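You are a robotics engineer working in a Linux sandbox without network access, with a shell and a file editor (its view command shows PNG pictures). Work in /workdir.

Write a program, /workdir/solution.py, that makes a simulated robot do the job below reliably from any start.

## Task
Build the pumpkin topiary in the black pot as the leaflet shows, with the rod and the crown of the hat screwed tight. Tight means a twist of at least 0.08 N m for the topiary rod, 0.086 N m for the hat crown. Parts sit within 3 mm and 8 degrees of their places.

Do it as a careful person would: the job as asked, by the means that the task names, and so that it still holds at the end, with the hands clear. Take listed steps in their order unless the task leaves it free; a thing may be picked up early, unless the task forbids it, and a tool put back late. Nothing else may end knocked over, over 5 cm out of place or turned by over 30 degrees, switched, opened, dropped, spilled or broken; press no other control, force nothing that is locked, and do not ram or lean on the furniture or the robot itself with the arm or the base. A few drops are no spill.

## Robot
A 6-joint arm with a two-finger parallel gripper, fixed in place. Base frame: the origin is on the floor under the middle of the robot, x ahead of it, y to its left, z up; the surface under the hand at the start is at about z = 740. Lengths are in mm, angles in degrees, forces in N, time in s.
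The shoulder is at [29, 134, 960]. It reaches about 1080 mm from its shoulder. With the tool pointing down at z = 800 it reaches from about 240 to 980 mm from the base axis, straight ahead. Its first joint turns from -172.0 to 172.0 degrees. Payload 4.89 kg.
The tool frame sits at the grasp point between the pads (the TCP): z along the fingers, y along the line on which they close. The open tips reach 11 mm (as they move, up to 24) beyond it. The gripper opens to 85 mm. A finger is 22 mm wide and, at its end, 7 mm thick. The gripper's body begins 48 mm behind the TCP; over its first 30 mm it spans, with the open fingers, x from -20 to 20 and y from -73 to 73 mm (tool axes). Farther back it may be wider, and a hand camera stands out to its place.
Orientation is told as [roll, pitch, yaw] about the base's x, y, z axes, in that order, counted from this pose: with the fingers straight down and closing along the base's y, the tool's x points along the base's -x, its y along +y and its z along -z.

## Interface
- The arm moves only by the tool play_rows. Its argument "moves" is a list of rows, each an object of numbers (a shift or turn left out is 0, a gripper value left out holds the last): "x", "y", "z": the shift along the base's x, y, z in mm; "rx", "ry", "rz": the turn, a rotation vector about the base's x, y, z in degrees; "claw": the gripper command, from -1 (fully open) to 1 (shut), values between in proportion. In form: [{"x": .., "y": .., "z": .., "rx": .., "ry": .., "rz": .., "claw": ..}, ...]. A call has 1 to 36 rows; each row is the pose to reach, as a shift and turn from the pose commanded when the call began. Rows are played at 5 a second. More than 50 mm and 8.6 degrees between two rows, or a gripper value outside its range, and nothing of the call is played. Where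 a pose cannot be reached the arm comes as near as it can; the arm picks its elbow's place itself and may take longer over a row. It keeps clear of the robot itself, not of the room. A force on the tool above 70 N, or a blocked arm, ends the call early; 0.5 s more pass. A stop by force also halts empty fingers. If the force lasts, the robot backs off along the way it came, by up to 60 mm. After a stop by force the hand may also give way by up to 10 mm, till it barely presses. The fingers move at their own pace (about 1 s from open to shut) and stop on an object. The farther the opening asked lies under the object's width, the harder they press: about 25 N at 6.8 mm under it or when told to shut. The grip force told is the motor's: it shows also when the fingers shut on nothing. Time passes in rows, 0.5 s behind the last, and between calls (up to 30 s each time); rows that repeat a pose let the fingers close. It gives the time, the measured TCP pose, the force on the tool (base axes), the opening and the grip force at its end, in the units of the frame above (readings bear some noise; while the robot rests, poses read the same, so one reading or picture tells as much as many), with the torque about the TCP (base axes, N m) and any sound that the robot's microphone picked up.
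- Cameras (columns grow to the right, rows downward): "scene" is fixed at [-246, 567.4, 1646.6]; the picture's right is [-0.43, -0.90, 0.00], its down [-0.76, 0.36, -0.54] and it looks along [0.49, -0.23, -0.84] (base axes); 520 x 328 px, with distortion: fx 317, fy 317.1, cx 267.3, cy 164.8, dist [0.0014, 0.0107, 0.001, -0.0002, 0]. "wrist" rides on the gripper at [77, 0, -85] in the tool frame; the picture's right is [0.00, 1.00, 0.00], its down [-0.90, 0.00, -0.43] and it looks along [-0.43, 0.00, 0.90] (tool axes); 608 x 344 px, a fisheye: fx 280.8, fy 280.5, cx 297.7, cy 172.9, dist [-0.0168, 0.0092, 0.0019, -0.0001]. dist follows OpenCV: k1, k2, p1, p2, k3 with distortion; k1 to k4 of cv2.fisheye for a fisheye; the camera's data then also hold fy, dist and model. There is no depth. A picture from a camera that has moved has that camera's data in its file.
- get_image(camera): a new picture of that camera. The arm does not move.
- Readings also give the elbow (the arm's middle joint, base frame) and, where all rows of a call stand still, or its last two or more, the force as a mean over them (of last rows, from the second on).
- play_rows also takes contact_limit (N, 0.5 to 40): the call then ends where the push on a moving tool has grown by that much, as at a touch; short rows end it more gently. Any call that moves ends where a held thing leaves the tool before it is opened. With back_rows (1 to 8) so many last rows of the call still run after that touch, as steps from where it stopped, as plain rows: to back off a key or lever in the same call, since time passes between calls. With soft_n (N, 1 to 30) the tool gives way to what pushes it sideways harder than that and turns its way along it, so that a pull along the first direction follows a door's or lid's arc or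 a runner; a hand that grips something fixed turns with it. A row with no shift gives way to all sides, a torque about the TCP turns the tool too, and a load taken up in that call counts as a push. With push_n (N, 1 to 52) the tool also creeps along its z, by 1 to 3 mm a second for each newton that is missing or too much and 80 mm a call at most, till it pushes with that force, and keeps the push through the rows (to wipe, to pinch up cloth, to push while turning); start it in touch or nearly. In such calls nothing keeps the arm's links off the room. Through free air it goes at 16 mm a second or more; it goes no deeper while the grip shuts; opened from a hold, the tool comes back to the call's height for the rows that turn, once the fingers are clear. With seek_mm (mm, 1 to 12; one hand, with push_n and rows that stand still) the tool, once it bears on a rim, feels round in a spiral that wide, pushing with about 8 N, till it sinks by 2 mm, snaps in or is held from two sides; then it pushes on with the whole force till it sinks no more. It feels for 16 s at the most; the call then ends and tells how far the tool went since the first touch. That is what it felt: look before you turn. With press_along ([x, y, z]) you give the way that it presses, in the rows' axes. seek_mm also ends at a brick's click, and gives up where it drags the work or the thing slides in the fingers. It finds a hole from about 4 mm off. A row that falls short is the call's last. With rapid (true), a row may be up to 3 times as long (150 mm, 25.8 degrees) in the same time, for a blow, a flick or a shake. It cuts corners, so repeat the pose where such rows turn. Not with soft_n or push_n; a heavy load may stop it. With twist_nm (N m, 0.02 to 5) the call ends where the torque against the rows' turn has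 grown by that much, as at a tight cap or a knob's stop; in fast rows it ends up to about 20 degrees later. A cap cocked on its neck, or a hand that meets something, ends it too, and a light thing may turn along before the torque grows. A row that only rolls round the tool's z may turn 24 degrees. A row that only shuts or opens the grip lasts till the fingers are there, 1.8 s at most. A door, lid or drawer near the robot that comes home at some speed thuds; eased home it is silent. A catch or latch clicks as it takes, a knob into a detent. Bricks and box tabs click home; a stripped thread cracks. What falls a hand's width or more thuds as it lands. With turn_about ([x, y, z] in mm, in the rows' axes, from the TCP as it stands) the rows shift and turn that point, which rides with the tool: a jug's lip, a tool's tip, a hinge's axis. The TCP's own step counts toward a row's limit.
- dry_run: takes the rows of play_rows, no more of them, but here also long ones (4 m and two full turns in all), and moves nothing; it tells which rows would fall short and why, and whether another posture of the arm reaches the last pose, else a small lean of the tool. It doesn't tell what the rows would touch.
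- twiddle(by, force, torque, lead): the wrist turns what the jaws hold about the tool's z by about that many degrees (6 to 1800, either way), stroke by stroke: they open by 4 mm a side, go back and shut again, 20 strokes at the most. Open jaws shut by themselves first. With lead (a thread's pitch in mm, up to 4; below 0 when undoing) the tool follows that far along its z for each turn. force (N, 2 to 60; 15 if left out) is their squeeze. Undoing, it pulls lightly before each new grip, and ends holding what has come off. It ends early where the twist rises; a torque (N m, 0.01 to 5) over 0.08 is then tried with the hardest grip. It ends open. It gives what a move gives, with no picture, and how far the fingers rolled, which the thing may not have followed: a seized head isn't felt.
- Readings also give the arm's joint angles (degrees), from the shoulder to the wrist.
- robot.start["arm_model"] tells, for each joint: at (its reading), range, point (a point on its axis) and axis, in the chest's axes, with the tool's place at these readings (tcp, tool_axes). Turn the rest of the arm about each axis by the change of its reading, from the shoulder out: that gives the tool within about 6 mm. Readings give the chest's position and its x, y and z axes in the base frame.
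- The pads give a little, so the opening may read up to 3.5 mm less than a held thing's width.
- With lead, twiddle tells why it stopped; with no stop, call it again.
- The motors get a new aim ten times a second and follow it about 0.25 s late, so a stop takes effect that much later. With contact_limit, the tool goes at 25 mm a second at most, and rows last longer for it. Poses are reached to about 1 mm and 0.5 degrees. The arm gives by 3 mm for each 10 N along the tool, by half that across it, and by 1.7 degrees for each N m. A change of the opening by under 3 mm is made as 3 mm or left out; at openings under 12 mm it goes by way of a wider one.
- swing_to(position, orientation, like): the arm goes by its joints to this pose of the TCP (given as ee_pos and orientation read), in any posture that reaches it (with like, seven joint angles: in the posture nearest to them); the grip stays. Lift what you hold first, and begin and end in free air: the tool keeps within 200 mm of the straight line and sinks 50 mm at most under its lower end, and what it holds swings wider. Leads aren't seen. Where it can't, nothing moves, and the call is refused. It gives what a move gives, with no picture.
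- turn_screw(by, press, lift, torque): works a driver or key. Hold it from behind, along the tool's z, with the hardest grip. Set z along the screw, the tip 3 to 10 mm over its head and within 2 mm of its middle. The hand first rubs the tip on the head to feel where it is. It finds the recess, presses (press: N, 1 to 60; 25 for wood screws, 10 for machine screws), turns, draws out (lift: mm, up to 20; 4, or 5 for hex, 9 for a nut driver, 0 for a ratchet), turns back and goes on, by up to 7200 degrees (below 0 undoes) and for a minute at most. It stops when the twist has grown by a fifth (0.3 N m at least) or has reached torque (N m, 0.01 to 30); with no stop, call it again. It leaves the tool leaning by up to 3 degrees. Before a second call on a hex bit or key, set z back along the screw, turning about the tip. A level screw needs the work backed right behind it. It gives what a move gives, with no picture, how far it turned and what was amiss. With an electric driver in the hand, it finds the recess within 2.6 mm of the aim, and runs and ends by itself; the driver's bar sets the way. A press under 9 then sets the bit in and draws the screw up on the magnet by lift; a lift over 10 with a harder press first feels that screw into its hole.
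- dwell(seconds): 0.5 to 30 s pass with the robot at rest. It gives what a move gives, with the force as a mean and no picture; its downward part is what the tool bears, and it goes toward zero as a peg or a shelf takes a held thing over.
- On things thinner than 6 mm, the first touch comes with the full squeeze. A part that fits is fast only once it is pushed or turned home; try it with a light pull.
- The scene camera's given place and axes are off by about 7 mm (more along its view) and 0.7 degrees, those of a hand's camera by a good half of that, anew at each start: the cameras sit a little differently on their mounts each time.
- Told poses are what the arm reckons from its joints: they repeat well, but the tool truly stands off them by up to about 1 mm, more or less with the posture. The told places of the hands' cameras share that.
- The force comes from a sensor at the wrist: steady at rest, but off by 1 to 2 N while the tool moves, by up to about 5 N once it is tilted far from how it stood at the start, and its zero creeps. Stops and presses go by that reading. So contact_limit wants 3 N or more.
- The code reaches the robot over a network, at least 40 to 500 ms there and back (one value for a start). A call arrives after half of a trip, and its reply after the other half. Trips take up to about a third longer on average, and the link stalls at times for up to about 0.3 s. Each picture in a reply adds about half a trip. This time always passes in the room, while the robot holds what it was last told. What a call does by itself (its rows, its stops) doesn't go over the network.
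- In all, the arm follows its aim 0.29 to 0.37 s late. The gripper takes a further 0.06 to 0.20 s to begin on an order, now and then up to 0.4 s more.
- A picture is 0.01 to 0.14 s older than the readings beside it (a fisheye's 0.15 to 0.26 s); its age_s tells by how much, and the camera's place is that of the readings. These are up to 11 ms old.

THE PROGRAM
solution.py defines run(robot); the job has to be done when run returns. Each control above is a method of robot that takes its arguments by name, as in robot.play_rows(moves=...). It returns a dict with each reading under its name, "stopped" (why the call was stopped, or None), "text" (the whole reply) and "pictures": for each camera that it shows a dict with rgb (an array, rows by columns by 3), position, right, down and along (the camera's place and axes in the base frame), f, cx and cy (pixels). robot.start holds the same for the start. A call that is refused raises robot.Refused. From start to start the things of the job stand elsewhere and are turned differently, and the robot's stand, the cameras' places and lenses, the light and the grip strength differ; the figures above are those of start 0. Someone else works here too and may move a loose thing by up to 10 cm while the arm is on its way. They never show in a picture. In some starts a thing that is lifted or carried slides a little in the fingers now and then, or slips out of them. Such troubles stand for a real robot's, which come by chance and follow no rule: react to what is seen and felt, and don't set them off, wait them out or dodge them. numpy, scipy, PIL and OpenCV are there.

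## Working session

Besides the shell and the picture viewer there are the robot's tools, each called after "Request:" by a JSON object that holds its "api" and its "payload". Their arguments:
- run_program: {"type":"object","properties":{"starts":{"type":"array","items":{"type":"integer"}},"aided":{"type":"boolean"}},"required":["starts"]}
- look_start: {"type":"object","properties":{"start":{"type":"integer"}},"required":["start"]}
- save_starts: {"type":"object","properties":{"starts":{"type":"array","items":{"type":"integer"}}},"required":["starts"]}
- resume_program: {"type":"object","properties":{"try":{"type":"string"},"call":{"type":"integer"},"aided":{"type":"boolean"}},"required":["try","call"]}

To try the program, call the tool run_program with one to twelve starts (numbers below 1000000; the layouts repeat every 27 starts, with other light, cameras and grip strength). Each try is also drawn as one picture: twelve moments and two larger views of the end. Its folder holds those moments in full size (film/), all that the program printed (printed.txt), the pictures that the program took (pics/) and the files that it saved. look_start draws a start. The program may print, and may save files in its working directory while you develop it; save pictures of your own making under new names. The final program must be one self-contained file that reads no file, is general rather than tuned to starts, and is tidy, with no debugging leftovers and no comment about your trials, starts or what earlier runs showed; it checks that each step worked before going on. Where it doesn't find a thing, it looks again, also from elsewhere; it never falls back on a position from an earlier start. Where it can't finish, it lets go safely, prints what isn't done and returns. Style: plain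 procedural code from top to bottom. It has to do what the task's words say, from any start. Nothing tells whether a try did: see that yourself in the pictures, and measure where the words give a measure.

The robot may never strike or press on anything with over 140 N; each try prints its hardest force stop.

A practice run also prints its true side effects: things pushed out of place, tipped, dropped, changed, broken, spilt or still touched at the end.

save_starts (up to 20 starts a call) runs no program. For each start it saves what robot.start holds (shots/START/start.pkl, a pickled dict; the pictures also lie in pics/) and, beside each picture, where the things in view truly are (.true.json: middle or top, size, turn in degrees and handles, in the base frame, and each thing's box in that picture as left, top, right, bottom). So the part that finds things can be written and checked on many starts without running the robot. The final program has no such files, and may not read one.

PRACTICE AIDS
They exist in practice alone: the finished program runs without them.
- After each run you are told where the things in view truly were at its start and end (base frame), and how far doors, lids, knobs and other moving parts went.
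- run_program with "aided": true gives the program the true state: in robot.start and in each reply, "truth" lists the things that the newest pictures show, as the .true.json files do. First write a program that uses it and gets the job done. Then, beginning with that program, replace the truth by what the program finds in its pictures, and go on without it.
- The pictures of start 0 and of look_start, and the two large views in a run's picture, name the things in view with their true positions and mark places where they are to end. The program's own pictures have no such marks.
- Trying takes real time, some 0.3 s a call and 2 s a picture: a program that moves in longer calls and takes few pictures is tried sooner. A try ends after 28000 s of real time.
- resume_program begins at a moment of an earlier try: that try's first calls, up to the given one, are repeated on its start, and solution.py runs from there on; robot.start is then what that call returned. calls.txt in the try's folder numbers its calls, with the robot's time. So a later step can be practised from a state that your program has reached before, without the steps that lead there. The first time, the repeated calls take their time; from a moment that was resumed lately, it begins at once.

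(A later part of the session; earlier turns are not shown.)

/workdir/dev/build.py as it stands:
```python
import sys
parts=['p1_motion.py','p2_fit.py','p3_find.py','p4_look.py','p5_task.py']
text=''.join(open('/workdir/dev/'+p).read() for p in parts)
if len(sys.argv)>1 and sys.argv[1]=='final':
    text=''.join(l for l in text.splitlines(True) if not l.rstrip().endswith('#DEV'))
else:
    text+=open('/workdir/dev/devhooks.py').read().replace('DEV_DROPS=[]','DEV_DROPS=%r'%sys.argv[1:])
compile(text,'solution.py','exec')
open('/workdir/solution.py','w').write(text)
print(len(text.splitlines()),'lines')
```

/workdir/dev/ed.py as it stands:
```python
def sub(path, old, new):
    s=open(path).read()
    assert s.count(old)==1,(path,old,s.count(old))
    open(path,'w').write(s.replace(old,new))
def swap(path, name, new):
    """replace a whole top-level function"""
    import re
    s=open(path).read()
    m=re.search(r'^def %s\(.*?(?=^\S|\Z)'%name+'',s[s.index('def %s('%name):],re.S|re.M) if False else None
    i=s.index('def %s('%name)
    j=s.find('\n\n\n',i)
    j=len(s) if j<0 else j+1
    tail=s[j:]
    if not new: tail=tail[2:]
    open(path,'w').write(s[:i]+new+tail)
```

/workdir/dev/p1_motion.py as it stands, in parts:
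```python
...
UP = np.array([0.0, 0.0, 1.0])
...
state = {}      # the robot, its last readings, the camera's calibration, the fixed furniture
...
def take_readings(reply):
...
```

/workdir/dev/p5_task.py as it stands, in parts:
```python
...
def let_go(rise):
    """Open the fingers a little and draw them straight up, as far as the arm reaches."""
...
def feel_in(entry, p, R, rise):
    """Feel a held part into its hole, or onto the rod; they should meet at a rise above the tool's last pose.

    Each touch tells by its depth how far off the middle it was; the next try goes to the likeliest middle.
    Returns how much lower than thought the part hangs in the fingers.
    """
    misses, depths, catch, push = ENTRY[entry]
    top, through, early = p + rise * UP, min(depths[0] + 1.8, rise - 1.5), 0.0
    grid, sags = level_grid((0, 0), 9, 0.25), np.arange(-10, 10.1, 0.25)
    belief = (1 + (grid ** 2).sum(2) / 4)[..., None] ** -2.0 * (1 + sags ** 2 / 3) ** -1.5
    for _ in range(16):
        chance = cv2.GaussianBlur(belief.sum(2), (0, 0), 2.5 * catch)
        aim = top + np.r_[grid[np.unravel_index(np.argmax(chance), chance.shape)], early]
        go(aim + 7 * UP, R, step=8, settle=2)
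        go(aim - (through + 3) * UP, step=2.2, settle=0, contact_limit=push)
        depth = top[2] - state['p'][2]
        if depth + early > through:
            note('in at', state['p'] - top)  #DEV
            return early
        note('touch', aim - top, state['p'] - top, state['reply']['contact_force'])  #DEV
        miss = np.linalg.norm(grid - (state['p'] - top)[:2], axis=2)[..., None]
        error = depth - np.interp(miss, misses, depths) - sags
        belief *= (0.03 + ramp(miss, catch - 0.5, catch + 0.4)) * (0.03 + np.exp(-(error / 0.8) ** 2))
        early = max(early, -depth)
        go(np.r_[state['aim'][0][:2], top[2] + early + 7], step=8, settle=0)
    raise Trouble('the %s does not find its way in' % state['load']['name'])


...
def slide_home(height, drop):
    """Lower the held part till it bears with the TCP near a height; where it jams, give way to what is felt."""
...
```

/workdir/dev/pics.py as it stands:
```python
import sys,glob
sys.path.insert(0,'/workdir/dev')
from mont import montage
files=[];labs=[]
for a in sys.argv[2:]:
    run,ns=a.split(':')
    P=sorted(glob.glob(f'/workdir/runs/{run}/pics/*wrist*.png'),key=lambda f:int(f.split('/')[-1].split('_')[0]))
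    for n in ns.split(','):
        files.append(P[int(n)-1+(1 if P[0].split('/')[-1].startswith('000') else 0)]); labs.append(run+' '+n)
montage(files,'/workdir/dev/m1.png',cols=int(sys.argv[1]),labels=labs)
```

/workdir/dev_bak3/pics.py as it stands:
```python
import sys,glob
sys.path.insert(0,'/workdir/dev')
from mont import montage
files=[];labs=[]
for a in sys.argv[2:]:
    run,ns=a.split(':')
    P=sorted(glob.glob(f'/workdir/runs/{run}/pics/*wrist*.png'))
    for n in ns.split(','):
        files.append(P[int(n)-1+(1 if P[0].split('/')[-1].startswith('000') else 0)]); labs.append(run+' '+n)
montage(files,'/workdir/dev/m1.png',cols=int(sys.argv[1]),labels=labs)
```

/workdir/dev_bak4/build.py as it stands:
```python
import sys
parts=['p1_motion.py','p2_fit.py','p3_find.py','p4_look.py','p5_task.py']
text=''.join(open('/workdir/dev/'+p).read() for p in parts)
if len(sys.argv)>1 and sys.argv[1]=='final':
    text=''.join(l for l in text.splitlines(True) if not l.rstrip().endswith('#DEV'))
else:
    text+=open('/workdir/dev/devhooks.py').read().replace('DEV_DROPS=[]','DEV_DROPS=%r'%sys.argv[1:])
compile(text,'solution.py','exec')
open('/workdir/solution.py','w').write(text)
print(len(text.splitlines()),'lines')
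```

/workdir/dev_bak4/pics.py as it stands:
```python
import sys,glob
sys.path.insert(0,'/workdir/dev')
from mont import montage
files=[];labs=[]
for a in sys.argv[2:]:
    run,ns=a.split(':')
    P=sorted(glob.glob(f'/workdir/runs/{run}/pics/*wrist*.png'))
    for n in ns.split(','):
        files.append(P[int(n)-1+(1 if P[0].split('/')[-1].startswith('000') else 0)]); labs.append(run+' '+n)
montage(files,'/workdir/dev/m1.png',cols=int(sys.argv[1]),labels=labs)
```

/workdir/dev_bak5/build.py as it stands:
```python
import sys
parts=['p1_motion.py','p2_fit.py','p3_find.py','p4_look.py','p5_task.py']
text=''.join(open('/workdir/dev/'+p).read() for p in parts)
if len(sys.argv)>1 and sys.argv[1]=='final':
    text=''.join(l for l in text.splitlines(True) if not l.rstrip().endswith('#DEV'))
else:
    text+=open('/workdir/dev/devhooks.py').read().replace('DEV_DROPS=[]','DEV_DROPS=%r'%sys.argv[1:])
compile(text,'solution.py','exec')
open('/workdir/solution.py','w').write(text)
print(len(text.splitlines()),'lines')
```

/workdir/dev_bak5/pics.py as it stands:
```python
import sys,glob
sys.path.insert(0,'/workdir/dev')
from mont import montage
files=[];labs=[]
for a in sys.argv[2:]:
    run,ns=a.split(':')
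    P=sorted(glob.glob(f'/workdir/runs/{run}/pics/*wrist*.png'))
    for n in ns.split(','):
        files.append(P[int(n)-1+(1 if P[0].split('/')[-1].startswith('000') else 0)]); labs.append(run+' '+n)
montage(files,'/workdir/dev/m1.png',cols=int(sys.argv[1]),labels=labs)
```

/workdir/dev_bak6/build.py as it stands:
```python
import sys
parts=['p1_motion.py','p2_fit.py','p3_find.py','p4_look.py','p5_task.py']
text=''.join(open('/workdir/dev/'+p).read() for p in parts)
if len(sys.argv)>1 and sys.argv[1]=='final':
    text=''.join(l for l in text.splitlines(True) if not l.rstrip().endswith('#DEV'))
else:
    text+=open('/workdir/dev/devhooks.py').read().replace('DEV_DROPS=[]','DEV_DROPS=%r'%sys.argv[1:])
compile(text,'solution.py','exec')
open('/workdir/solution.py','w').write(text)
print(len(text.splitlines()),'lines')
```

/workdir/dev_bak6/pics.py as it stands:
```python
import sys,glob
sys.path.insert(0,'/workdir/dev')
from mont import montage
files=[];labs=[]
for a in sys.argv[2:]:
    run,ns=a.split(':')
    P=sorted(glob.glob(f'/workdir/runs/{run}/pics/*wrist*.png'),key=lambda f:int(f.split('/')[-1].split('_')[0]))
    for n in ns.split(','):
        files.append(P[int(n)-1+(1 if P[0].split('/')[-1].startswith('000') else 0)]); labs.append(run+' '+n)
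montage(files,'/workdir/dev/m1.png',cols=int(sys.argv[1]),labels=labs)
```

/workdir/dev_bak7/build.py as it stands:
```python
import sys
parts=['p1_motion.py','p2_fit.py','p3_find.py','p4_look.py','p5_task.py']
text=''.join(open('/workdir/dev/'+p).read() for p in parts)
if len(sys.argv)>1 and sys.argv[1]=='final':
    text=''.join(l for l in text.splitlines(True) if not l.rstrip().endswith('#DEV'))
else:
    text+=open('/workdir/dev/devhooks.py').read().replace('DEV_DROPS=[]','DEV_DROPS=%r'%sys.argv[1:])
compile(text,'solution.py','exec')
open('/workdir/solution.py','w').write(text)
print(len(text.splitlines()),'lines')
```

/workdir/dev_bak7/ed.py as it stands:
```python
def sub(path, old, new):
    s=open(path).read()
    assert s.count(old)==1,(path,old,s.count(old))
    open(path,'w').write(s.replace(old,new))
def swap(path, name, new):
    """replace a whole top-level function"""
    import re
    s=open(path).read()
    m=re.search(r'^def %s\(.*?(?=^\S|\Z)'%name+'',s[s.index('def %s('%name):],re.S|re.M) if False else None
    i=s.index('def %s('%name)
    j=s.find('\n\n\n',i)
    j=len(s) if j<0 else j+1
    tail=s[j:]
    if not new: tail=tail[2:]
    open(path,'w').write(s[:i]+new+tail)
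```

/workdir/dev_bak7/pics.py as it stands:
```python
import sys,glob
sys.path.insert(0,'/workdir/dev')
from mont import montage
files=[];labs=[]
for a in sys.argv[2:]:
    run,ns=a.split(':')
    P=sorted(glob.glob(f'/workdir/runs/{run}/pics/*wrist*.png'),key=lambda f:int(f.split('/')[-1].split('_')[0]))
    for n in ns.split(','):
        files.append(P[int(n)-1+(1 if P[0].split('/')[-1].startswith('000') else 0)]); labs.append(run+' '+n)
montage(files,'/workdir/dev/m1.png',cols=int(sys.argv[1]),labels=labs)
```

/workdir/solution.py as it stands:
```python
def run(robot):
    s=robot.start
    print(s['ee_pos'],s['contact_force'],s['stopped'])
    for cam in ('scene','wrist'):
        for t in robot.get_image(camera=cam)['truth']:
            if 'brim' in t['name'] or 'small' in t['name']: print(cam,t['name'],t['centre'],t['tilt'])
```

Request:
{"api": "resume_program", "payload": {"try": "051_start1020", "call": 776, "aided": true}}

```text
start 1020: the program ran to its end; ended at 1512 s after 2 calls; force stops 0; side effects: topiary brim is still touched; picture: runs/052_start1020/film.png
truly, at the start (base frame, mm): topiary pot middle [403.0, 445.0, 780.0], turned 78.0 degrees; leaf collar middle [396.0, 653.0, 757.0], turned 151.0 degrees; large bored pumpkin middle [225.0, 624.0, 775.0], turned 134.0 degrees; spacer bead middle [103.0, 556.0, 754.0], turned -36.0 degrees; medium bored pumpkin middle [227.0, 480.0, 772.0], turned -110.0 degrees; spacer bead middle [308.0, 547.0, 761.0], turned -30.0 degrees; small bored pumpkin middle [598.0, 238.0, 783.0], turned -45.0 degrees; hat brim middle [306.0, 700.0, 757.0], turned -32.0 degrees; candy corn pick middle [689.0, 92.0, 751.0], turned -43.0 degrees; candy corn pick middle [443.0, 136.0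, 751.0], turned -96.0 degrees; topiary rod middle [721.0, 228.0, 841.0], turned -45.0 degrees; hat crown middle [537.0, 178.0, 795.0], turned -45.0 degrees; topiary fittings board middle [629.0, 206.0, 753.0], turned -45.0 degrees
truly, at the end (base frame, mm): topiary pot middle [404.0, 445.0, 780.0], turned 78.0 degrees; leaf collar middle [404.0, 445.0, 825.0], turned 125.0 degrees; large bored pumpkin middle [404.0, 445.0, 853.0], turned 153.0 degrees; spacer bead middle [403.0, 446.0, 943.0], turned -60.0 degrees; medium bored pumpkin middle [404.0, 446.0, 914.0], turned -139.0 degrees; spacer bead middle [404.0, 446.0, 885.0], turned -65.0 degrees; small bored pumpkin middle [404.0, 446.0, 969.0], turned -19.0 degrees; hat brim middle [404.0, 445.0, 990.0], turned -55.0 degrees; candy corn pick middle [414.0, 492.0, 830.0], turned -98.0 degrees; candy corn pick middle [394.0, 400.0, 830.0], turned -16.0 degrees; topiary rod middle [404.0, 446.0, 908.0], turned -127.0 degrees; hat crown middle [537.0, 178.0, 795.0], turned -45.0 degrees; topiary parts board middle [256.0, 614.0, 746.0], turned -44.0 degrees; topiary leaflet middle [658.0, 640.0, 873.0], turned -50.0 degrees; topiary fittings board middle [629.0, 206.0, 753.0], turned -45.0 degrees
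[402.8, 445.3, 1011.3] [-0.2, 0.2, 0.4] stopped in row 13: the force on the tool changed by as much as was asked; the commanded pose now lies on the row's line, as far along as the tool got
scene small bored pumpkin [404.0, 446.0, 969.0] 0
scene hat brim [404.0, 445.0, 990.0] 0
wrist small bored pumpkin [404.0, 446.0, 969.0] 0
wrist hat brim [404.0, 445.0, 990.0] 0
```

```bash
cd /workdir; cp final_v1.py solution.py; md5sum solution.py
```

```text
3c78ad1e13d6a6a6f9e13ca6a5828871  solution.py
```

```bash
cd /workdir; cat > /tmp/e3.py <<'EOF'
exec(open('/workdir/dev/ed.py').read())
P='/workdir/dev/p5_task.py'
sub(P,'''    Each touch tells by its depth how far off the middle it was; the next try goes to the likeliest middle.
''','''    Each touch tells by its depth how far off the middle it was; the next try goes to the likeliest middle.
    A part that keeps bearing just short of its last pose is in as well.
''')
sub(P,'''    for _ in range(16):
        chance''','''    for tries in range(16):
        chance''')
sub(P,'''        if depth + early > through:''','''        if depth + early > min(through, rise - 1.5 - min(tries, 3)):''')
EOF
python3 /tmp/e3.py; python3 dev/build.py
```

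```text
1899 lines
```

Request:
{"api": "run_program", "payload": {"starts": [1020], "aided": true}}

```text
start 1020: the program ran to its end; ended at 1707 s after 875 calls; force stops 0; side effects: none; picture: runs/053_start1020/film.png
truly, at the start (base frame, mm): topiary pot middle [403.0, 445.0, 780.0], turned 78.0 degrees; leaf collar middle [396.0, 653.0, 757.0], turned 151.0 degrees; large bored pumpkin middle [225.0, 624.0, 775.0], turned 134.0 degrees; spacer bead middle [103.0, 556.0, 754.0], turned -36.0 degrees; medium bored pumpkin middle [227.0, 480.0, 772.0], turned -110.0 degrees; spacer bead middle [308.0, 547.0, 761.0], turned -30.0 degrees; small bored pumpkin middle [598.0, 238.0, 783.0], turned -45.0 degrees; hat brim middle [306.0, 700.0, 757.0], turned -32.0 degrees; candy corn pick middle [689.0, 92.0, 751.0], turned -43.0 degrees; candy corn pick middle [443.0, 136.0, 751.0], turned -96.0 degrees; topiary rod middle [721.0, 228.0, 841.0], turned -45.0 degrees; hat crown middle [537.0, 178.0, 795.0], turned -45.0 degrees; topiary fittings board middle [629.0, 206.0, 753.0], turned -45.0 degrees
truly, at the end (base frame, mm): topiary pot middle [404.0, 445.0, 780.0], turned 77.0 degrees; leaf collar middle [405.0, 446.0, 825.0], turned 44.0 degrees; large bored pumpkin middle [404.0, 446.0, 853.0], turned 152.0 degrees; spacer bead middle [404.0, 446.0, 943.0], turned -61.0 degrees; medium bored pumpkin middle [404.0, 445.0, 914.0], turned -4.0 degrees; spacer bead middle [405.0, 445.0, 885.0], turned 98.0 degrees; small bored pumpkin middle [405.0, 446.0, 969.0], turned -20.0 degrees; hat brim middle [405.0, 446.0, 990.0], turned -55.0 degrees; candy corn pick middle [415.0, 491.0, 830.0], turned -99.0 degrees; candy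 corn pick middle [394.0, 400.0, 830.0], turned -17.0 degrees; hat crown middle [404.0, 446.0, 1024.0], turned 167.0 degrees; topiary parts board middle [256.0, 614.0, 746.0], turned -44.0 degrees; topiary leaflet middle [658.0, 640.0, 873.0], turned -50.0 degrees
The topiary is built.
```

```bash
cd /workdir; grep -A14 'locate hat brim' runs/053_start1020/log.txt | cut -c1-160; grep -E 'trouble|nudged' runs/053_start1020/log.txt; grep -h -A8 'in hand brim' runs/04*/log.txt | grep -E 'slid to' | awk '{print $5}' | sort -n | tr '\n' ' '
```

```text
1412 #113 locate hat brim 4 (0.85) (0.54 [-0.5 0.5 0.1] err[-0.7 0.3 -0.6]t0)
1416 #114 hover 0.83 1.00 [0.0 -0.1 -0.1] lean 0 slant 0 [0.0 0.0 17.0] 70.70
1426 #114 grip 56.40 21.70 [0.1 0.2 0.1] (0.10 0.20 0.30)
1440 #115 in hand brim 0.70 0.73 [-0.5 0.2 0.5] 1.2 lean 0 w56.4 true[0.8 0.6 -0.3]t0
1440 #115 over pot 0.59 [0.0 0.5 0.0] 93
1446 #115 in at [0.2 0.2 -19.2]
1448 #115 slid to -0.3 (-0.50 0.50 1.20)
1473 #118 topiary 0.53 3 [0.2 0.1 0.0] err[0.5 0.7 -0.0]t0
1473 #118 seated brim 0.80 1.00 [0.3 0.3 -0.8] 0.35 err[-0.2 0.1 -0.3]t0
1473 #118 DONE hat brim
1498 #122 locate hat crown 4 (0.91) (0.18 [0.5 -0.7 -0.0] err[0.6 0.3 -0.3]t0)
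1504 #123 hover 0.90 1.00 [0.2 -0.2 0.3] lean 0 slant 0 [0.0 0.0 -2.9] 46.00
1513 #123 grip 31.20 21.80 [-0.0 -0.2 0.1] (-0.20 0.10 -0.40)
1533 #124 in hand crown 0.85 0.85 [0.4 0.5 0.7] -0.1 lean 0 w31.2 true[1.1 -0.1 -0.2]t0
1533 #124 over pot 0.56 [0.3 -0.0 0.0] 110
 715 #52 nudged -136.50 0.13 idle 0.00
1672 #124 nudged -130.60 0.12 idle -0.01
-1.1 -0.8 -0.8 -0.7 -0.5 -0.4 -0.3 -0.3 -0.3 -0.2 -0.2 -0.2 -0.2 -0.2 -0.2 -0.2 -0.1 -0.1 -0.1 -0.0 -0.0 0.0 0.1 0.3 0.4 
```

```bash
cd /workdir; python3 dev/build.py; cat >> solution.py <<'EOF'

def run(robot):
    state.update({'robot': robot, 'claw': 1.0, 'load': {'kind':'brim','name':'hat brim','pos':np.array([0,0,17.0])}})
    take_readings(robot.start)
    p,R=state['p']-39*UP,state['R']
    print(p)
    slide_home(p[2] + feel_in('ring', p, R, 19.0), 3.0)
    let_go(49)
    print(open('log.txt').read())
EOF
```

```text
1899 lines
```

Request:
{"api": "resume_program", "payload": {"try": "051_start1020", "call": 766, "aided": true}}

```text
start 1020: the program ran to its end; ended at 1574 s after 57 calls; force stops 0; side effects: none; picture: runs/054_start1020/film.png
truly, at the start (base frame, mm): topiary pot middle [403.0, 445.0, 780.0], turned 78.0 degrees; leaf collar middle [396.0, 653.0, 757.0], turned 151.0 degrees; large bored pumpkin middle [225.0, 624.0, 775.0], turned 134.0 degrees; spacer bead middle [103.0, 556.0, 754.0], turned -36.0 degrees; medium bored pumpkin middle [227.0, 480.0, 772.0], turned -110.0 degrees; spacer bead middle [308.0, 547.0, 761.0], turned -30.0 degrees; small bored pumpkin middle [598.0, 238.0, 783.0], turned -45.0 degrees; hat brim middle [306.0, 700.0, 757.0], turned -32.0 degrees; candy corn pick middle [689.0, 92.0, 751.0], turned -43.0 degrees; candy corn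 pick middle [443.0, 136.0, 751.0], turned -96.0 degrees; topiary rod middle [721.0, 228.0, 841.0], turned -45.0 degrees; hat crown middle [537.0, 178.0, 795.0], turned -45.0 degrees; topiary fittings board middle [629.0, 206.0, 753.0], turned -45.0 degrees
truly, at the end (base frame, mm): topiary pot middle [404.0, 445.0, 780.0], turned 78.0 degrees; leaf collar middle [404.0, 445.0, 825.0], turned 125.0 degrees; large bored pumpkin middle [404.0, 445.0, 853.0], turned 153.0 degrees; spacer bead middle [403.0, 446.0, 943.0], turned -60.0 degrees; medium bored pumpkin middle [404.0, 446.0, 914.0], turned -139.0 degrees; spacer bead middle [404.0, 446.0, 885.0], turned -65.0 degrees; small bored pumpkin middle [404.0, 446.0, 969.0], turned -19.0 degrees; hat brim middle [404.0, 445.0, 990.0], turned -55.0 degrees; candy corn pick middle [414.0, 492.0, 830.0], turned -98.0 degrees; candy corn pick middle [394.0, 400.0, 830.0], turned -16.0 degrees; topiary rod middle [404.0, 446.0, 908.0], turned -127.0 degrees; hat crown middle [537.0, 178.0, 795.0], turned -45.0 degrees; topiary parts board middle [256.0, 614.0, 746.0], turned -44.0 degrees; topiary leaflet middle [658.0, 640.0, 873.0], turned -50.0 degrees
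[ 403.5  446.  1007.1]
1502 #0 touch [0.0 0.0 0.0] [0.0 0.0 -14.7] (-0.30 0.10 0.60)
1510 #0 touch [-1.0 -1.0 0.0] [-0.7 -0.9 -14.8] (-0.20 0.30 0.40)
1516 #0 touch [1.0 -1.2 0.0] [0.4 -1.2 -11.6] (-0.60 0.50 -0.50)
1523 #0 touch [-1.5 0.8 0.0] [-1.4 0.1 -11.9] (0.10 0.30 -1.10)
1530 #0 touch [1.8 -1.2 0.0] [1.1 -1.3 -10.6] (-0.60 0.70 -0.30)
1537 #0 touch [0.2 1.8 0.0] [0.1 1.1 -10.9] (-0.30 -0.20 -0.70)
1544 #0 touch [-2.0 -1.5 0.0] [-1.5 -0.8 -12.0] (1.80 1.30 -1.80)
1550 #0 touch [-1.5 -2.0 0.0] [-1.5 -2.0 -10.8] (0.40 1.20 -0.20)
1557 #0 touch [-0.8 1.2 0.0] [-0.6 0.7 -11.7] (0.40 -0.20 -0.40)
1564 #0 in at [-0.5 -0.7 -14.8]
1566 #0 slid to 4.2 (0.00 0.30 0.60)
```

```bash
cd /workdir; python3 dev/build.py final; cp solution.py final_v2.py; diff final_v1.py final_v2.py; md5sum solution.py
```

```text
1786 lines
1517a1518
>     A part that keeps bearing just short of its last pose is in as well.
1524c1525
<     for _ in range(16):
---
>     for tries in range(16):
1530c1531
<         if depth + early > through:
---
>         if depth + early > min(through, rise - 1.5 - min(tries, 3)):
ecbe1c362afb2c1d751bf661c1b050f3  solution.py
```

Request:
{"api": "run_program", "payload": {"starts": [1026,1027,1028,1029,1030,1031,1032,1033,1034,1035,1036,1037]}}

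```text
start 1026: the program ran to its end; ended at 1629 s after 877 calls; force stops 0; side effects: none; picture: runs/055_start1026/film.png
truly, at the start (base frame, mm): topiary pot middle [356.0, 412.0, 780.0], turned -150.0 degrees; leaf collar middle [244.0, 654.0, 753.0], turned -70.0 degrees; large bored pumpkin middle [13.0, 546.0, 775.0], turned -150.0 degrees; spacer bead middle [19.0, 633.0, 749.0], turned -40.0 degrees; medium bored pumpkin middle [177.0, 520.0, 772.0], turned 122.0 degrees; spacer bead middle [191.0, 407.0, 749.0], turned -22.0 degrees; small bored pumpkin middle [493.0, 200.0, 783.0], turned -45.0 degrees; hat brim middle [156.0, 718.0, 754.0], turned -144.0 degrees; candy corn pick middle [582.0, 65.0, 751.0], turned -66.0 degrees; candy corn pick middle [358.0, 49.0, 751.0], turned -29.0 degrees; topiary rod middle [617.0, 190.0, 841.0], turned -45.0 degrees; hat crown middle [433.0, 139.0, 795.0], turned -45.0 degrees; topiary parts board middle [141.0, 552.0, 746.0], turned -45.0 degrees; topiary leaflet middle [536.0, 617.0, 873.0], turned -48.0 degrees
truly, at the end (base frame, mm): topiary pot middle [357.0, 411.0, 780.0], turned -152.0 degrees; leaf collar middle [356.0, 411.0, 825.0], turned 68.0 degrees; large bored pumpkin middle [356.0, 411.0, 853.0], turned -60.0 degrees; spacer bead middle [356.0, 411.0, 943.0], turned 160.0 degrees; medium bored pumpkin middle [356.0, 411.0, 914.0], turned -108.0 degrees; spacer bead middle [357.0, 411.0, 885.0], turned 96.0 degrees; small bored pumpkin middle [356.0, 411.0, 969.0], turned -12.0 degrees; hat brim middle [357.0, 411.0, 990.0], turned 176.0 degrees; candy corn pick middle [398.0, 433.0, 830.0], turned -115.0 degrees; candy corn pick middle [315.0, 389.0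, 830.0], turned -57.0 degrees; hat crown middle [356.0, 411.0, 1024.0], turned -158.0 degrees; topiary leaflet middle [536.0, 617.0, 873.0], turned -48.0 degrees; topiary parts board middle [141.0, 552.0, 746.0], turned -45.0 degrees
The topiary is built.

start 1027: the program ran to its end; ended at 1610 s after 925 calls; force stops 0; side effects: none; picture: runs/055_start1027/film.png
truly, at the start (base frame, mm): topiary pot middle [278.0, 390.0, 780.0], turned 107.0 degrees; leaf collar middle [283.0, 675.0, 754.0], turned -31.0 degrees; large bored pumpkin middle [30.0, 710.0, 763.0], turned 113.0 degrees; spacer bead middle [-13.0, 650.0, 749.0], turned -104.0 degrees; medium bored pumpkin middle [44.0, 473.0, 766.0], turned -39.0 degrees; spacer bead middle [155.0, 517.0, 761.0], turned -135.0 degrees; small bored pumpkin middle [485.0, 266.0, 783.0], turned -33.0 degrees; hat brim middle [135.0, 800.0, 744.0], turned -68.0 degrees; candy corn pick middle [620.0, 169.0, 751.0], turned 165.0 degrees; candy corn pick middle [392.0, 250.0, 751.0], turned -47.0 degrees; topiary rod middle [609.0, 282.0, 841.0], turned -33.0 degrees; hat crown middle [439.0, 195.0, 795.0], turned -33.0 degrees; topiary parts board middle [141.0, 623.0, 746.0], turned -45.0 degrees
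truly, at the end (base frame, mm): topiary pot middle [279.0, 390.0, 780.0], turned 106.0 degrees; leaf collar middle [280.0, 390.0, 825.0], turned -149.0 degrees; large bored pumpkin middle [280.0, 390.0, 853.0], turned 62.0 degrees; spacer bead middle [280.0, 390.0, 943.0], turned 127.0 degrees; medium bored pumpkin middle [280.0, 390.0, 914.0], turned -154.0 degrees; spacer bead middle [280.0, 390.0, 885.0], turned -6.0 degrees; small bored pumpkin middle [280.0, 390.0, 969.0], turned -9.0 degrees; hat brim middle [280.0, 390.0, 990.0], turned -103.0 degrees; candy corn pick middle [292.0, 345.0, 830.0], turned 4.0 degrees; candy corn pick middle [267.0, 435.0, 830.0], turned 35.0 degrees; hat crown middle [279.0, 390.0, 1024.0], turned -169.0 degrees; topiary parts board middle [141.0, 623.0, 746.0], turned -45.0 degrees; topiary leaflet middle [521.0, 696.0, 873.0], turned -46.0 degrees
While putting on the second pick: the fingers missed the second pick
The topiary is built.

start 1028: the program ran to its end; ended at 1617 s after 972 calls; force stops 0; side effects: none; picture: runs/055_start1028/film.png
truly, at the start (base frame, mm): topiary pot middle [426.0, 427.0, 780.0], turned -165.0 degrees; leaf collar middle [381.0, 653.0, 753.0], turned 146.0 degrees; large bored pumpkin middle [204.0, 628.0, 775.0], turned 143.0 degrees; spacer bead middle [175.0, 706.0, 761.0], turned 152.0 degrees; medium bored pumpkin middle [91.0, 495.0, 766.0], turned 124.0 degrees; spacer bead middle [330.0, 576.0, 754.0], turned -139.0 degrees; small bored pumpkin middle [576.0, 285.0, 783.0], turned -46.0 degrees; hat brim middle [203.0, 805.0, 744.0], turned 73.0 degrees; candy corn pick middle [738.0, 220.0, 751.0], turned 147.0 degrees; candy corn pick middle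 [529.0, 332.0, 751.0], turned 125.0 degrees; topiary rod middle [700.0, 272.0, 841.0], turned -46.0 degrees; hat crown middle [515.0, 226.0, 795.0], turned -46.0 degrees; topiary parts board middle [212.0, 623.0, 746.0], turned -45.0 degrees; topiary fittings board middle [608.0, 252.0, 753.0], turned -46.0 degrees; topiary leaflet middle [650.0, 660.0, 873.0], turned -51.0 degrees
truly, at the end (base frame, mm): topiary pot middle [427.0, 427.0, 780.0], turned -166.0 degrees; leaf collar middle [427.0, 427.0, 825.0], turned -22.0 degrees; large bored pumpkin middle [426.0, 427.0, 853.0], turned 137.0 degrees; spacer bead middle [427.0, 427.0, 885.0], turned 131.0 degrees; medium bored pumpkin middle [427.0, 427.0, 914.0], turned -143.0 degrees; spacer bead middle [426.0, 427.0, 943.0], turned -62.0 degrees; small bored pumpkin middle [427.0, 427.0, 969.0], turned -39.0 degrees; hat brim middle [427.0, 427.0, 990.0], turned 32.0 degrees; candy corn pick middle [381.0, 416.0, 830.0], turned 18.0 degrees; candy corn pick middle [472.0, 438.0, 830.0], turned 167.0 degrees; hat crown middle [427.0, 427.0, 1024.0], turned -171.0 degrees; topiary leaflet middle [650.0, 660.0, 873.0], turned -51.0 degrees; topiary parts board middle [212.0, 623.0, 746.0], turned -45.0 degrees
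While putting on the leaf collar: the fingers missed the leaf collar
The topiary is built.

start 1029: the program ran to its end; ended at 1837 s after 899 calls; force stops 0; side effects: none; picture: runs/055_start1029/film.png
truly, at the start (base frame, mm): topiary pot middle [494.0, 150.0, 780.0], turned -61.0 degrees; leaf collar middle [580.0, 354.0, 757.0], turned -14.0 degrees; large bored pumpkin middle [548.0, 534.0, 763.0], turned 87.0 degrees; spacer bead middle [447.0, 476.0, 761.0], turned 146.0 degrees; medium bored pumpkin middle [371.0, 315.0, 772.0], turned 143.0 degrees; spacer bead middle [562.0, 275.0, 749.0], turned 79.0 degrees; small bored pumpkin middle [504.0, -100.0, 783.0], turned -93.0 degrees; hat brim middle [494.0, 371.0, 757.0], turned -154.0 degrees; candy corn pick middle [541.0, -333.0, 752.0], turned 154.0 degrees; candy corn pick middle [418.0, -195.0, 776.0], turned -93.0 degrees; topiary rod middle [578.0, -200.0, 841.0], turned -93.0 degrees; hat crown middle [419.0, -95.0, 795.0], turned -93.0 degrees; topiary fittings board middle [501.0, -146.0, 753.0], turned -93.0 degrees
truly, at the end (base frame, mm): topiary pot middle [494.0, 150.0, 780.0], turned -62.0 degrees; leaf collar middle [495.0, 150.0, 825.0], turned -118.0 degrees; large bored pumpkin middle [495.0, 150.0, 853.0], turned -16.0 degrees; spacer bead middle [495.0, 150.0, 885.0], turned -112.0 degrees; medium bored pumpkin middle [495.0, 150.0, 914.0], turned 84.0 degrees; spacer bead middle [495.0, 150.0, 943.0], turned 15.0 degrees; small bored pumpkin middle [495.0, 150.0, 969.0], turned -60.0 degrees; hat brim middle [495.0, 150.0, 990.0], turned 136.0 degrees; candy corn pick middle [517.0, 108.0, 830.0], turned 78.0 degrees; candy corn pick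 middle [473.0, 191.0, 830.0], turned -37.0 degrees; hat crown middle [495.0, 150.0, 1024.0], turned 119.0 degrees; topiary leaflet middle [806.0, 142.0, 873.0], turned -78.0 degrees; topiary parts board middle [490.0, 391.0, 746.0], turned -90.0 degrees
While putting on the leaf collar: the fingers missed the leaf collar
The topiary is built.

start 1030: the program ran to its end; ended at 1555 s after 941 calls; force stops 0; side effects: none; picture: runs/055_start1030/film.png
truly, at the start (base frame, mm): topiary pot middle [399.0, 502.0, 780.0], turned -141.0 degrees; leaf collar middle [336.0, 770.0, 753.0], turned -56.0 degrees; large bored pumpkin middle [256.0, 717.0, 775.0], turned 124.0 degrees; spacer bead middle [118.0, 698.0, 761.0], turned -98.0 degrees; medium bored pumpkin middle [195.0, 513.0, 763.0], turned -66.0 degrees; spacer bead middle [81.0, 627.0, 754.0], turned -122.0 degrees; small bored pumpkin middle [571.0, 340.0, 783.0], turned -45.0 degrees; hat brim middle [247.0, 848.0, 755.0], turned -108.0 degrees; candy corn pick middle [750.0, 284.0, 751.0], turned -74.0 degrees; candy corn pick middle [503.0, 133.0, 751.0], turned -68.0 degrees; topiary rod middle [695.0, 328.0, 841.0], turned -45.0 degrees; hat crown middle [510.0, 280.0, 795.0], turned -45.0 degrees
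truly, at the end (base frame, mm): topiary pot middle [399.0, 500.0, 780.0], turned -143.0 degrees; leaf collar middle [398.0, 499.0, 825.0], turned 108.0 degrees; large bored pumpkin middle [399.0, 499.0, 853.0], turned 89.0 degrees; spacer bead middle [399.0, 499.0, 885.0], turned -153.0 degrees; medium bored pumpkin middle [399.0, 500.0, 914.0], turned -103.0 degrees; spacer bead middle [398.0, 499.0, 943.0], turned -151.0 degrees; small bored pumpkin middle [399.0, 499.0, 969.0], turned -22.0 degrees; hat brim middle [399.0, 499.0, 990.0], turned 70.0 degrees; candy corn pick middle [436.0, 528.0, 830.0], turned -100.0 degrees; candy corn pick middle [361.0, 471.0, 830.0], turned -56.0 degrees; hat crown middle [399.0, 500.0, 1024.0], turned -167.0 degrees; topiary parts board middle [212.0, 694.0, 746.0], turned -45.0 degrees; topiary leaflet middle [667.0, 708.0, 873.0], turned -53.0 degrees
The topiary is built.

start 1031: the program ran to its end; ended at 1606 s after 860 calls; force stops 0; side effects: none; picture: runs/055_start1031/film.png
truly, at the start (base frame, mm): topiary pot middle [389.0, 370.0, 780.0], turned 52.0 degrees; leaf collar middle [274.0, 627.0, 757.0], turned -88.0 degrees; large bored pumpkin middle [87.0, 694.0, 763.0], turned 135.0 degrees; spacer bead middle [-8.0, 578.0, 749.0], turned -123.0 degrees; medium bored pumpkin middle [150.0, 396.0, 760.0], turned -158.0 degrees; spacer bead middle [248.0, 509.0, 761.0], turned 144.0 degrees; small bored pumpkin middle [491.0, 203.0, 783.0], turned -45.0 degrees; hat brim middle [136.0, 610.0, 757.0], turned 67.0 degrees; candy corn pick middle [604.0, 86.0, 751.0], turned -47.0 degrees; candy corn pick middle [550.0, -5.0, 751.0], turned -13.0 degrees; topiary rod middle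 [615.0, 192.0, 841.0], turned -45.0 degrees; hat crown middle [431.0, 143.0, 795.0], turned -45.0 degrees; topiary fittings board middle [523.0, 170.0, 753.0], turned -45.0 degrees
truly, at the end (base frame, mm): topiary pot middle [391.0, 371.0, 780.0], turned 49.0 degrees; leaf collar middle [392.0, 371.0, 825.0], turned -119.0 degrees; large bored pumpkin middle [392.0, 371.0, 853.0], turned 92.0 degrees; spacer bead middle [392.0, 372.0, 943.0], turned -174.0 degrees; medium bored pumpkin middle [392.0, 372.0, 914.0], turned 22.0 degrees; small bored pumpkin middle [392.0, 371.0, 969.0], turned -21.0 degrees; hat brim middle [392.0, 372.0, 990.0], turned 27.0 degrees; candy corn pick middle [360.0, 336.0, 830.0], turned -139.0 degrees; candy corn pick middle [422.0, 407.0, 830.0], turned 42.0 degrees; hat crown middle [391.0, 371.0, 1024.0], turned -172.0 degrees; topiary leaflet middle [533.0, 607.0, 873.0], turned -45.0 degrees; topiary parts board middle [190.0, 575.0, 746.0], turned -51.0 degrees; topiary fittings board middle [523.0, 170.0, 753.0], turned -45.0 degrees
The topiary is built.

start 1032: the program ran to its end; ended at 1470 s after 918 calls; force stops 0; side effects: none; picture: runs/055_start1032/film.png
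truly, at the start (base frame, mm): topiary pot middle [528.0, 466.0, 780.0], turned 118.0 degrees; leaf collar middle [444.0, 649.0, 756.0], turned 50.0 degrees; large bored pumpkin middle [264.0, 633.0, 775.0], turned 20.0 degrees; spacer bead middle [194.0, 660.0, 749.0], turned 127.0 degrees; medium bored pumpkin middle [245.0, 442.0, 766.0], turned -79.0 degrees; spacer bead middle [380.0, 482.0, 754.0], turned -133.0 degrees; small bored pumpkin middle [674.0, 225.0, 783.0], turned -34.0 degrees; hat brim middle [149.0, 594.0, 751.0], turned -67.0 degrees; candy corn pick middle [830.0, 152.0, 751.0], turned -5.0 degrees; candy corn pick middle [712.0, 103.0, 776.0], turned -34.0 degrees; topiary rod middle [798.0, 238.0, 841.0], turned -34.0 degrees; hat crown middle [626.0, 155.0, 795.0], turned -34.0 degrees
truly, at the end (base frame, mm): topiary pot middle [528.0, 466.0, 780.0], turned 118.0 degrees; leaf collar middle [527.0, 466.0, 825.0], turned -47.0 degrees; large bored pumpkin middle [527.0, 466.0, 853.0], turned -10.0 degrees; spacer bead middle [527.0, 467.0, 943.0], turned 77.0 degrees; medium bored pumpkin middle [528.0, 466.0, 914.0], turned -115.0 degrees; spacer bead middle [528.0, 466.0, 885.0], turned -95.0 degrees; small bored pumpkin middle [527.0, 466.0, 969.0], turned -8.0 degrees; hat brim middle [528.0, 466.0, 990.0], turned -106.0 degrees; candy corn pick middle [505.0, 507.0, 830.0], turned -83.0 degrees; candy corn pick middle [549.0, 425.0, 830.0], turned 1.0 degrees; hat crown middle [528.0, 466.0, 1024.0], turned -148.0 degrees; topiary leaflet middle [765.0, 605.0, 873.0], turned -35.0 degrees; topiary parts board middle [318.0, 587.0, 746.0], turned -45.0 degrees
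The topiary is built.

start 1033: the program ran to its end; ended at 1636 s after 842 calls; force stops 0; side effects: none; picture: runs/055_start1033/film.png
truly, at the start (base frame, mm): topiary pot middle [343.0, 390.0, 780.0], turned -157.0 degrees; leaf collar middle [303.0, 668.0, 752.0], turned -1.0 degrees; large bored pumpkin middle [74.0, 735.0, 763.0], turned -81.0 degrees; spacer bead middle [18.0, 631.0, 761.0], turned 158.0 degrees; medium bored pumpkin middle [129.0, 486.0, 772.0], turned 129.0 degrees; spacer bead middle [190.0, 534.0, 761.0], turned -60.0 degrees; small bored pumpkin middle [486.0, 272.0, 783.0], turned -42.0 degrees; hat brim middle [35.0, 549.0, 757.0], turned -139.0 degrees; candy corn pick middle [617.0, 143.0, 751.0], turned 95.0 degrees; candy corn pick middle [349.0, 138.0, 752.0], turned -18.0 degrees; topiary rod middle [610.0, 268.0, 841.0], turned -42.0 degrees; hat crown middle [430.0, 208.0, 795.0], turned -42.0 degrees; topiary fittings board middle [520.0, 241.0, 753.0], turned -42.0 degrees
truly, at the end (base frame, mm): topiary pot middle [344.0, 392.0, 780.0], turned -160.0 degrees; leaf collar middle [344.0, 393.0, 825.0], turned 157.0 degrees; large bored pumpkin middle [344.0, 392.0, 853.0], turned -125.0 degrees; spacer bead middle [344.0, 392.0, 885.0], turned 82.0 degrees; medium bored pumpkin middle [344.0, 392.0, 914.0], turned 98.0 degrees; spacer bead middle [344.0, 392.0, 943.0], turned 21.0 degrees; small bored pumpkin middle [344.0, 392.0, 969.0], turned -26.0 degrees; hat brim middle [343.0, 392.0, 990.0], turned -179.0 degrees; candy corn pick middle [388.0, 408.0, 830.0], turned -141.0 degrees; candy corn pick middle [300.0, 376.0, 830.0], turned -44.0 degrees; hat crown middle [344.0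, 392.0, 1024.0], turned -146.0 degrees; topiary leaflet middle [540.0, 689.0, 873.0], turned -39.0 degrees; topiary parts board middle [141.0, 623.0, 746.0], turned -45.0 degrees; topiary fittings board middle [520.0, 241.0, 753.0], turned -42.0 degrees
The topiary is built.

start 1034: the program ran to its end; ended at 1658 s after 922 calls; force stops 0; side effects: none; picture: runs/055_start1034/film.png
truly, at the start (base frame, mm): topiary pot middle [363.0, 326.0, 780.0], turned 93.0 degrees; leaf collar middle [288.0, 754.0, 745.0], turned 110.0 degrees; large bored pumpkin middle [-31.0, 451.0, 763.0], turned 82.0 degrees; spacer bead middle [57.0, 590.0, 761.0], turned -34.0 degrees; medium bored pumpkin middle [81.0, 409.0, 766.0], turned 99.0 degrees; spacer bead middle [173.0, 491.0, 761.0], turned -93.0 degrees; small bored pumpkin middle [501.0, 221.0, 783.0], turned -47.0 degrees; hat brim middle [241.0, 612.0, 757.0], turned -56.0 degrees; candy corn pick middle [648.0, 60.0, 751.0], turned -131.0 degrees; candy corn pick middle [511.0, 93.0, 776.0], turned -47.0 degrees; topiary rod middle [625.0, 206.0, 841.0], turned -47.0 degrees; hat crown middle [439.0, 163.0, 795.0], turned -47.0 degrees; topiary leaflet middle [560.0, 582.0, 873.0], turned -46.0 degrees; topiary parts board middle [166.0, 571.0, 746.0], turned -44.0 degrees; topiary fittings board middle [532.0, 187.0, 753.0], turned -47.0 degrees
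truly, at the end (base frame, mm): topiary pot middle [364.0, 325.0, 780.0], turned 92.0 degrees; leaf collar middle [364.0, 325.0, 825.0], turned -80.0 degrees; large bored pumpkin middle [365.0, 325.0, 853.0], turned -165.0 degrees; spacer bead middle [364.0, 326.0, 885.0], turned -92.0 degrees; medium bored pumpkin middle [364.0, 325.0, 914.0], turned -110.0 degrees; spacer bead middle [365.0, 325.0, 943.0], turned -153.0 degrees; small bored pumpkin middle [365.0, 325.0, 969.0], turned -32.0 degrees; hat brim middle [364.0, 325.0, 990.0], turned -91.0 degrees; candy corn pick middle [366.0, 278.0, 830.0], turned 123.0 degrees; candy corn pick middle [363.0, 372.0, 830.0], turned -10.0 degrees; hat crown middle [364.0, 325.0, 1024.0], turned 170.0 degrees; topiary leaflet middle [560.0, 582.0, 873.0], turned -46.0 degrees; topiary fittings board middle [532.0, 187.0, 753.0], turned -47.0 degrees; topiary parts board middle [166.0, 571.0, 746.0], turned -44.0 degrees
While putting on the first bead: the fingers missed the first bead
The topiary is built.

start 1035: the program ran to its end; ended at 1610 s after 954 calls; force stops 0; side effects: none; picture: runs/055_start1035/film.png
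truly, at the start (base frame, mm): topiary pot middle [512.0, 354.0, 780.0], turned -156.0 degrees; leaf collar middle [400.0, 627.0, 757.0], turned 160.0 degrees; large bored pumpkin middle [171.0, 613.0, 763.0], turned -5.0 degrees; spacer bead middle [307.0, 601.0, 761.0], turned -130.0 degrees; medium bored pumpkin middle [305.0, 477.0, 772.0], turned 112.0 degrees; spacer bead middle [399.0, 536.0, 761.0], turned -34.0 degrees; small bored pumpkin middle [633.0, 203.0, 783.0], turned -45.0 degrees; hat brim middle [279.0, 676.0, 757.0], turned -1.0 degrees; candy corn pick middle [768.0, 107.0, 751.0], turned -46.0 degrees; candy corn pick middle [566.0, 293.0, 751.0], turned 52.0 degrees; topiary rod middle [757.0, 192.0, 841.0], turned -45.0 degrees; hat crown middle [573.0, 143.0, 795.0], turned -45.0 degrees; topiary parts board middle [300.0, 563.0, 746.0], turned -37.0 degrees
truly, at the end (base frame, mm): topiary pot middle [512.0, 357.0, 780.0], turned -162.0 degrees; leaf collar middle [512.0, 356.0, 825.0], turned -11.0 degrees; large bored pumpkin middle [513.0, 356.0, 853.0], turned 63.0 degrees; spacer bead middle [513.0, 357.0, 943.0], turned 174.0 degrees; medium bored pumpkin middle [512.0, 356.0, 914.0], turned 141.0 degrees; spacer bead middle [512.0, 356.0, 885.0], turned -115.0 degrees; small bored pumpkin middle [513.0, 356.0, 969.0], turned -26.0 degrees; hat brim middle [512.0, 356.0, 990.0], turned -44.0 degrees; candy corn pick middle [468.0, 342.0, 830.0], turned -48.0 degrees; candy corn pick middle [557.0, 371.0, 830.0], turned 61.0 degrees; hat crown middle [512.0, 356.0, 1024.0], turned -160.0 degrees; topiary leaflet middle [711.0, 597.0, 873.0], turned -47.0 degrees; topiary parts board middle [300.0, 563.0, 746.0], turned -37.0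 degrees; topiary fittings board middle [665.0, 170.0, 753.0], turned -45.0 degrees
While putting on the small pumpkin: the fingers missed the small pumpkin
The topiary is built.

start 1036: the program ran to its end; ended at 1552 s after 835 calls; force stops 0; side effects: none; picture: runs/055_start1036/film.png
truly, at the start (base frame, mm): topiary pot middle [428.0, 599.0, 780.0], turned -138.0 degrees; leaf collar middle [349.0, 966.0, 745.0], turned -39.0 degrees; large bored pumpkin middle [108.0, 751.0, 775.0], turned -116.0 degrees; spacer bead middle [71.0, 827.0, 749.0], turned -45.0 degrees; medium bored pumpkin middle [155.0, 626.0, 766.0], turned -86.0 degrees; spacer bead middle [311.0, 756.0, 761.0], turned -69.0 degrees; small bored pumpkin middle [562.0, 415.0, 783.0], turned -45.0 degrees; hat brim middle [150.0, 895.0, 744.0], turned -152.0 degrees; candy corn pick middle [633.0, 344.0, 776.0], turned -45.0 degrees; candy corn pick middle [693.0, 220.0, 751.0], turned 13.0 degrees; topiary rod middle [686.0, 404.0, 841.0], turned -45.0 degrees; hat crown middle [502.0, 355.0, 795.0], turned -45.0 degrees; topiary fittings board middle [594.0, 382.0, 753.0], turned -45.0 degrees
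truly, at the end (base frame, mm): topiary pot middle [429.0, 599.0, 780.0], turned -138.0 degrees; leaf collar middle [429.0, 600.0, 825.0], turned -56.0 degrees; large bored pumpkin middle [428.0, 599.0, 853.0], turned -134.0 degrees; spacer bead middle [428.0, 599.0, 943.0], turned -76.0 degrees; medium bored pumpkin middle [428.0, 599.0, 914.0], turned 82.0 degrees; small bored pumpkin middle [429.0, 599.0, 969.0], turned -25.0 degrees; hat brim middle [429.0, 600.0, 990.0], turned 176.0 degrees; candy corn pick middle [394.0, 568.0, 830.0], turned -20.0 degrees; candy corn pick middle [464.0, 630.0, 830.0], turned -32.0 degrees; hat crown middle [429.0, 599.0, 1024.0], turned -144.0 degrees; topiary leaflet middle [634.0, 817.0, 873.0], turned -45.0 degrees; topiary parts board middle [222.0, 782.0, 746.0], turned -45.0 degrees
The topiary is built.

start 1037: the program ran to its end; ended at 1634 s after 918 calls; force stops 0; side effects: none; picture: runs/055_start1037/film.png
truly, at the start (base frame, mm): topiary pot middle [517.0, 309.0, 780.0], turned -68.0 degrees; leaf collar middle [461.0, 579.0, 754.0], turned -14.0 degrees; large bored pumpkin middle [309.0, 609.0, 775.0], turned 53.0 degrees; spacer bead middle [225.0, 668.0, 749.0], turned -139.0 degrees; medium bored pumpkin middle [358.0, 526.0, 772.0], turned 113.0 degrees; spacer bead middle [305.0, 421.0, 754.0], turned -150.0 degrees; small bored pumpkin middle [671.0, 240.0, 783.0], turned -43.0 degrees; hat brim middle [334.0, 741.0, 757.0], turned 26.0 degrees; candy corn pick middle [848.0, 195.0, 751.0], turned 142.0 degrees; candy corn pick middle [690.0, 113.0, 776.0], turned -43.0 degrees; topiary rod middle [795.0, 234.0, 841.0], turned -43.0 degrees; hat crown middle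 [614.0, 177.0, 795.0], turned -43.0 degrees; topiary fittings board middle [704.0, 208.0, 753.0], turned -43.0 degrees
truly, at the end (base frame, mm): topiary pot middle [518.0, 310.0, 780.0], turned -69.0 degrees; leaf collar middle [519.0, 310.0, 825.0], turned -25.0 degrees; large bored pumpkin middle [519.0, 310.0, 853.0], turned 40.0 degrees; medium bored pumpkin middle [518.0, 309.0, 914.0], turned 78.0 degrees; spacer bead middle [518.0, 310.0, 943.0], turned 166.0 degrees; small bored pumpkin middle [519.0, 310.0, 969.0], turned -34.0 degrees; hat brim middle [518.0, 310.0, 990.0], turned -17.0 degrees; candy corn pick middle [502.0, 354.0, 830.0], turned 9.0 degrees; candy corn pick middle [535.0, 266.0, 830.0], turned -32.0 degrees; hat crown middle [518.0, 310.0, 1024.0], turned -170.0 degrees; topiary fittings board middle [704.0, 208.0, 753.0], turned -43.0 degrees; topiary leaflet middle [773.0, 601.0, 873.0], turned -45.0 degrees
While putting on the second pick: the second pick is nowhere to be seen
While putting on the first bead: the fingers missed the first bead
The topiary is built.
```

```bash
cd /workdir; cat > /tmp/miss.py <<'EOF'
import sys,re
# the first dwell that is followed by a ten-picture survey marks a recovery
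for r in sys.argv[1:]:
    L=[l.split() for l in open(f'/workdir/runs/{r}/calls.txt')]
    n=0; out=[]
    for i,l in enumerate(L):
        if l[3]=='get_image': n+=1
        if l[3]=='dwell' and float(l[1])-float(L[i-1][1])>0.95:
            k=max(j for j in range(i) if L[j][3]=='get_image')
            if i-k<9 and i<len(L)-8: out.append((n,'call',l[0],'t',l[1],[(x[0],x[1],x[3][:4]) for x in L[k:i]]))
    print(r,out)
EOF
python3 /tmp/miss.py 055_start1027 055_start1028 055_start1029 055_start1034 055_start1035 055_start1037
```

```text
055_start1027 [(38, 'call', '179', 't', '298.3', [('174', '288.7', 'get_'), ('175', '290.5', 'play'), ('176', '290.6', 'dry_'), ('177', '294.8', 'play'), ('178', '296.7', 'play')])]
055_start1028 [(64, 'call', '414', 't', '688.6', [('409', '678.9', 'get_'), ('410', '680.6', 'play'), ('411', '680.7', 'dry_'), ('412', '684.8', 'play'), ('413', '687.0', 'play')])]
055_start1029 [(50, 'call', '325', 't', '682.2', [('320', '670.7', 'get_'), ('321', '672.7', 'play'), ('322', '673.1', 'dry_'), ('323', '677.5', 'play'), ('324', '680.4', 'play')])]
055_start1034 [(69, 'call', '482', 't', '883.3', [('477', '873.2', 'get_'), ('478', '875.4', 'play'), ('479', '875.5', 'dry_'), ('480', '879.6', 'play'), ('481', '881.6', 'play')])]
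055_start1035 [(105, 'call', '692', 't', '1183.7', [('687', '1174.4', 'get_'), ('688', '1176.1', 'play'), ('689', '1176.2', 'dry_'), ('690', '1180.1', 'play'), ('691', '1182.2', 'play')])]
055_start1037 [(27, 'call', '113', 't', '190.4', [('112', '188.6', 'get_')]), (83, 'call', '502', 't', '893.2', [('497', '883.0', 'get_'), ('498', '885.3', 'play'), ('499', '885.4', 'dry_'), ('500', '889.6', 'play'), ('501', '891.6', 'play')])]
```

```bash
cd /workdir; python3 dev/pics.py 4 055_start1027:38,52 055_start1028:64,78 055_start1029:50,64 055_start1034:69,83 055_start1035:105,119 055_start1037:83,97; python3 - <<'EOF'
from PIL import Image
im=Image.open('/workdir/dev/m1.png'); im.resize((im.width*3//4,im.height*3//4)).save('/workdir/dev/m1.png')
EOF
```

```text
(no output)
```

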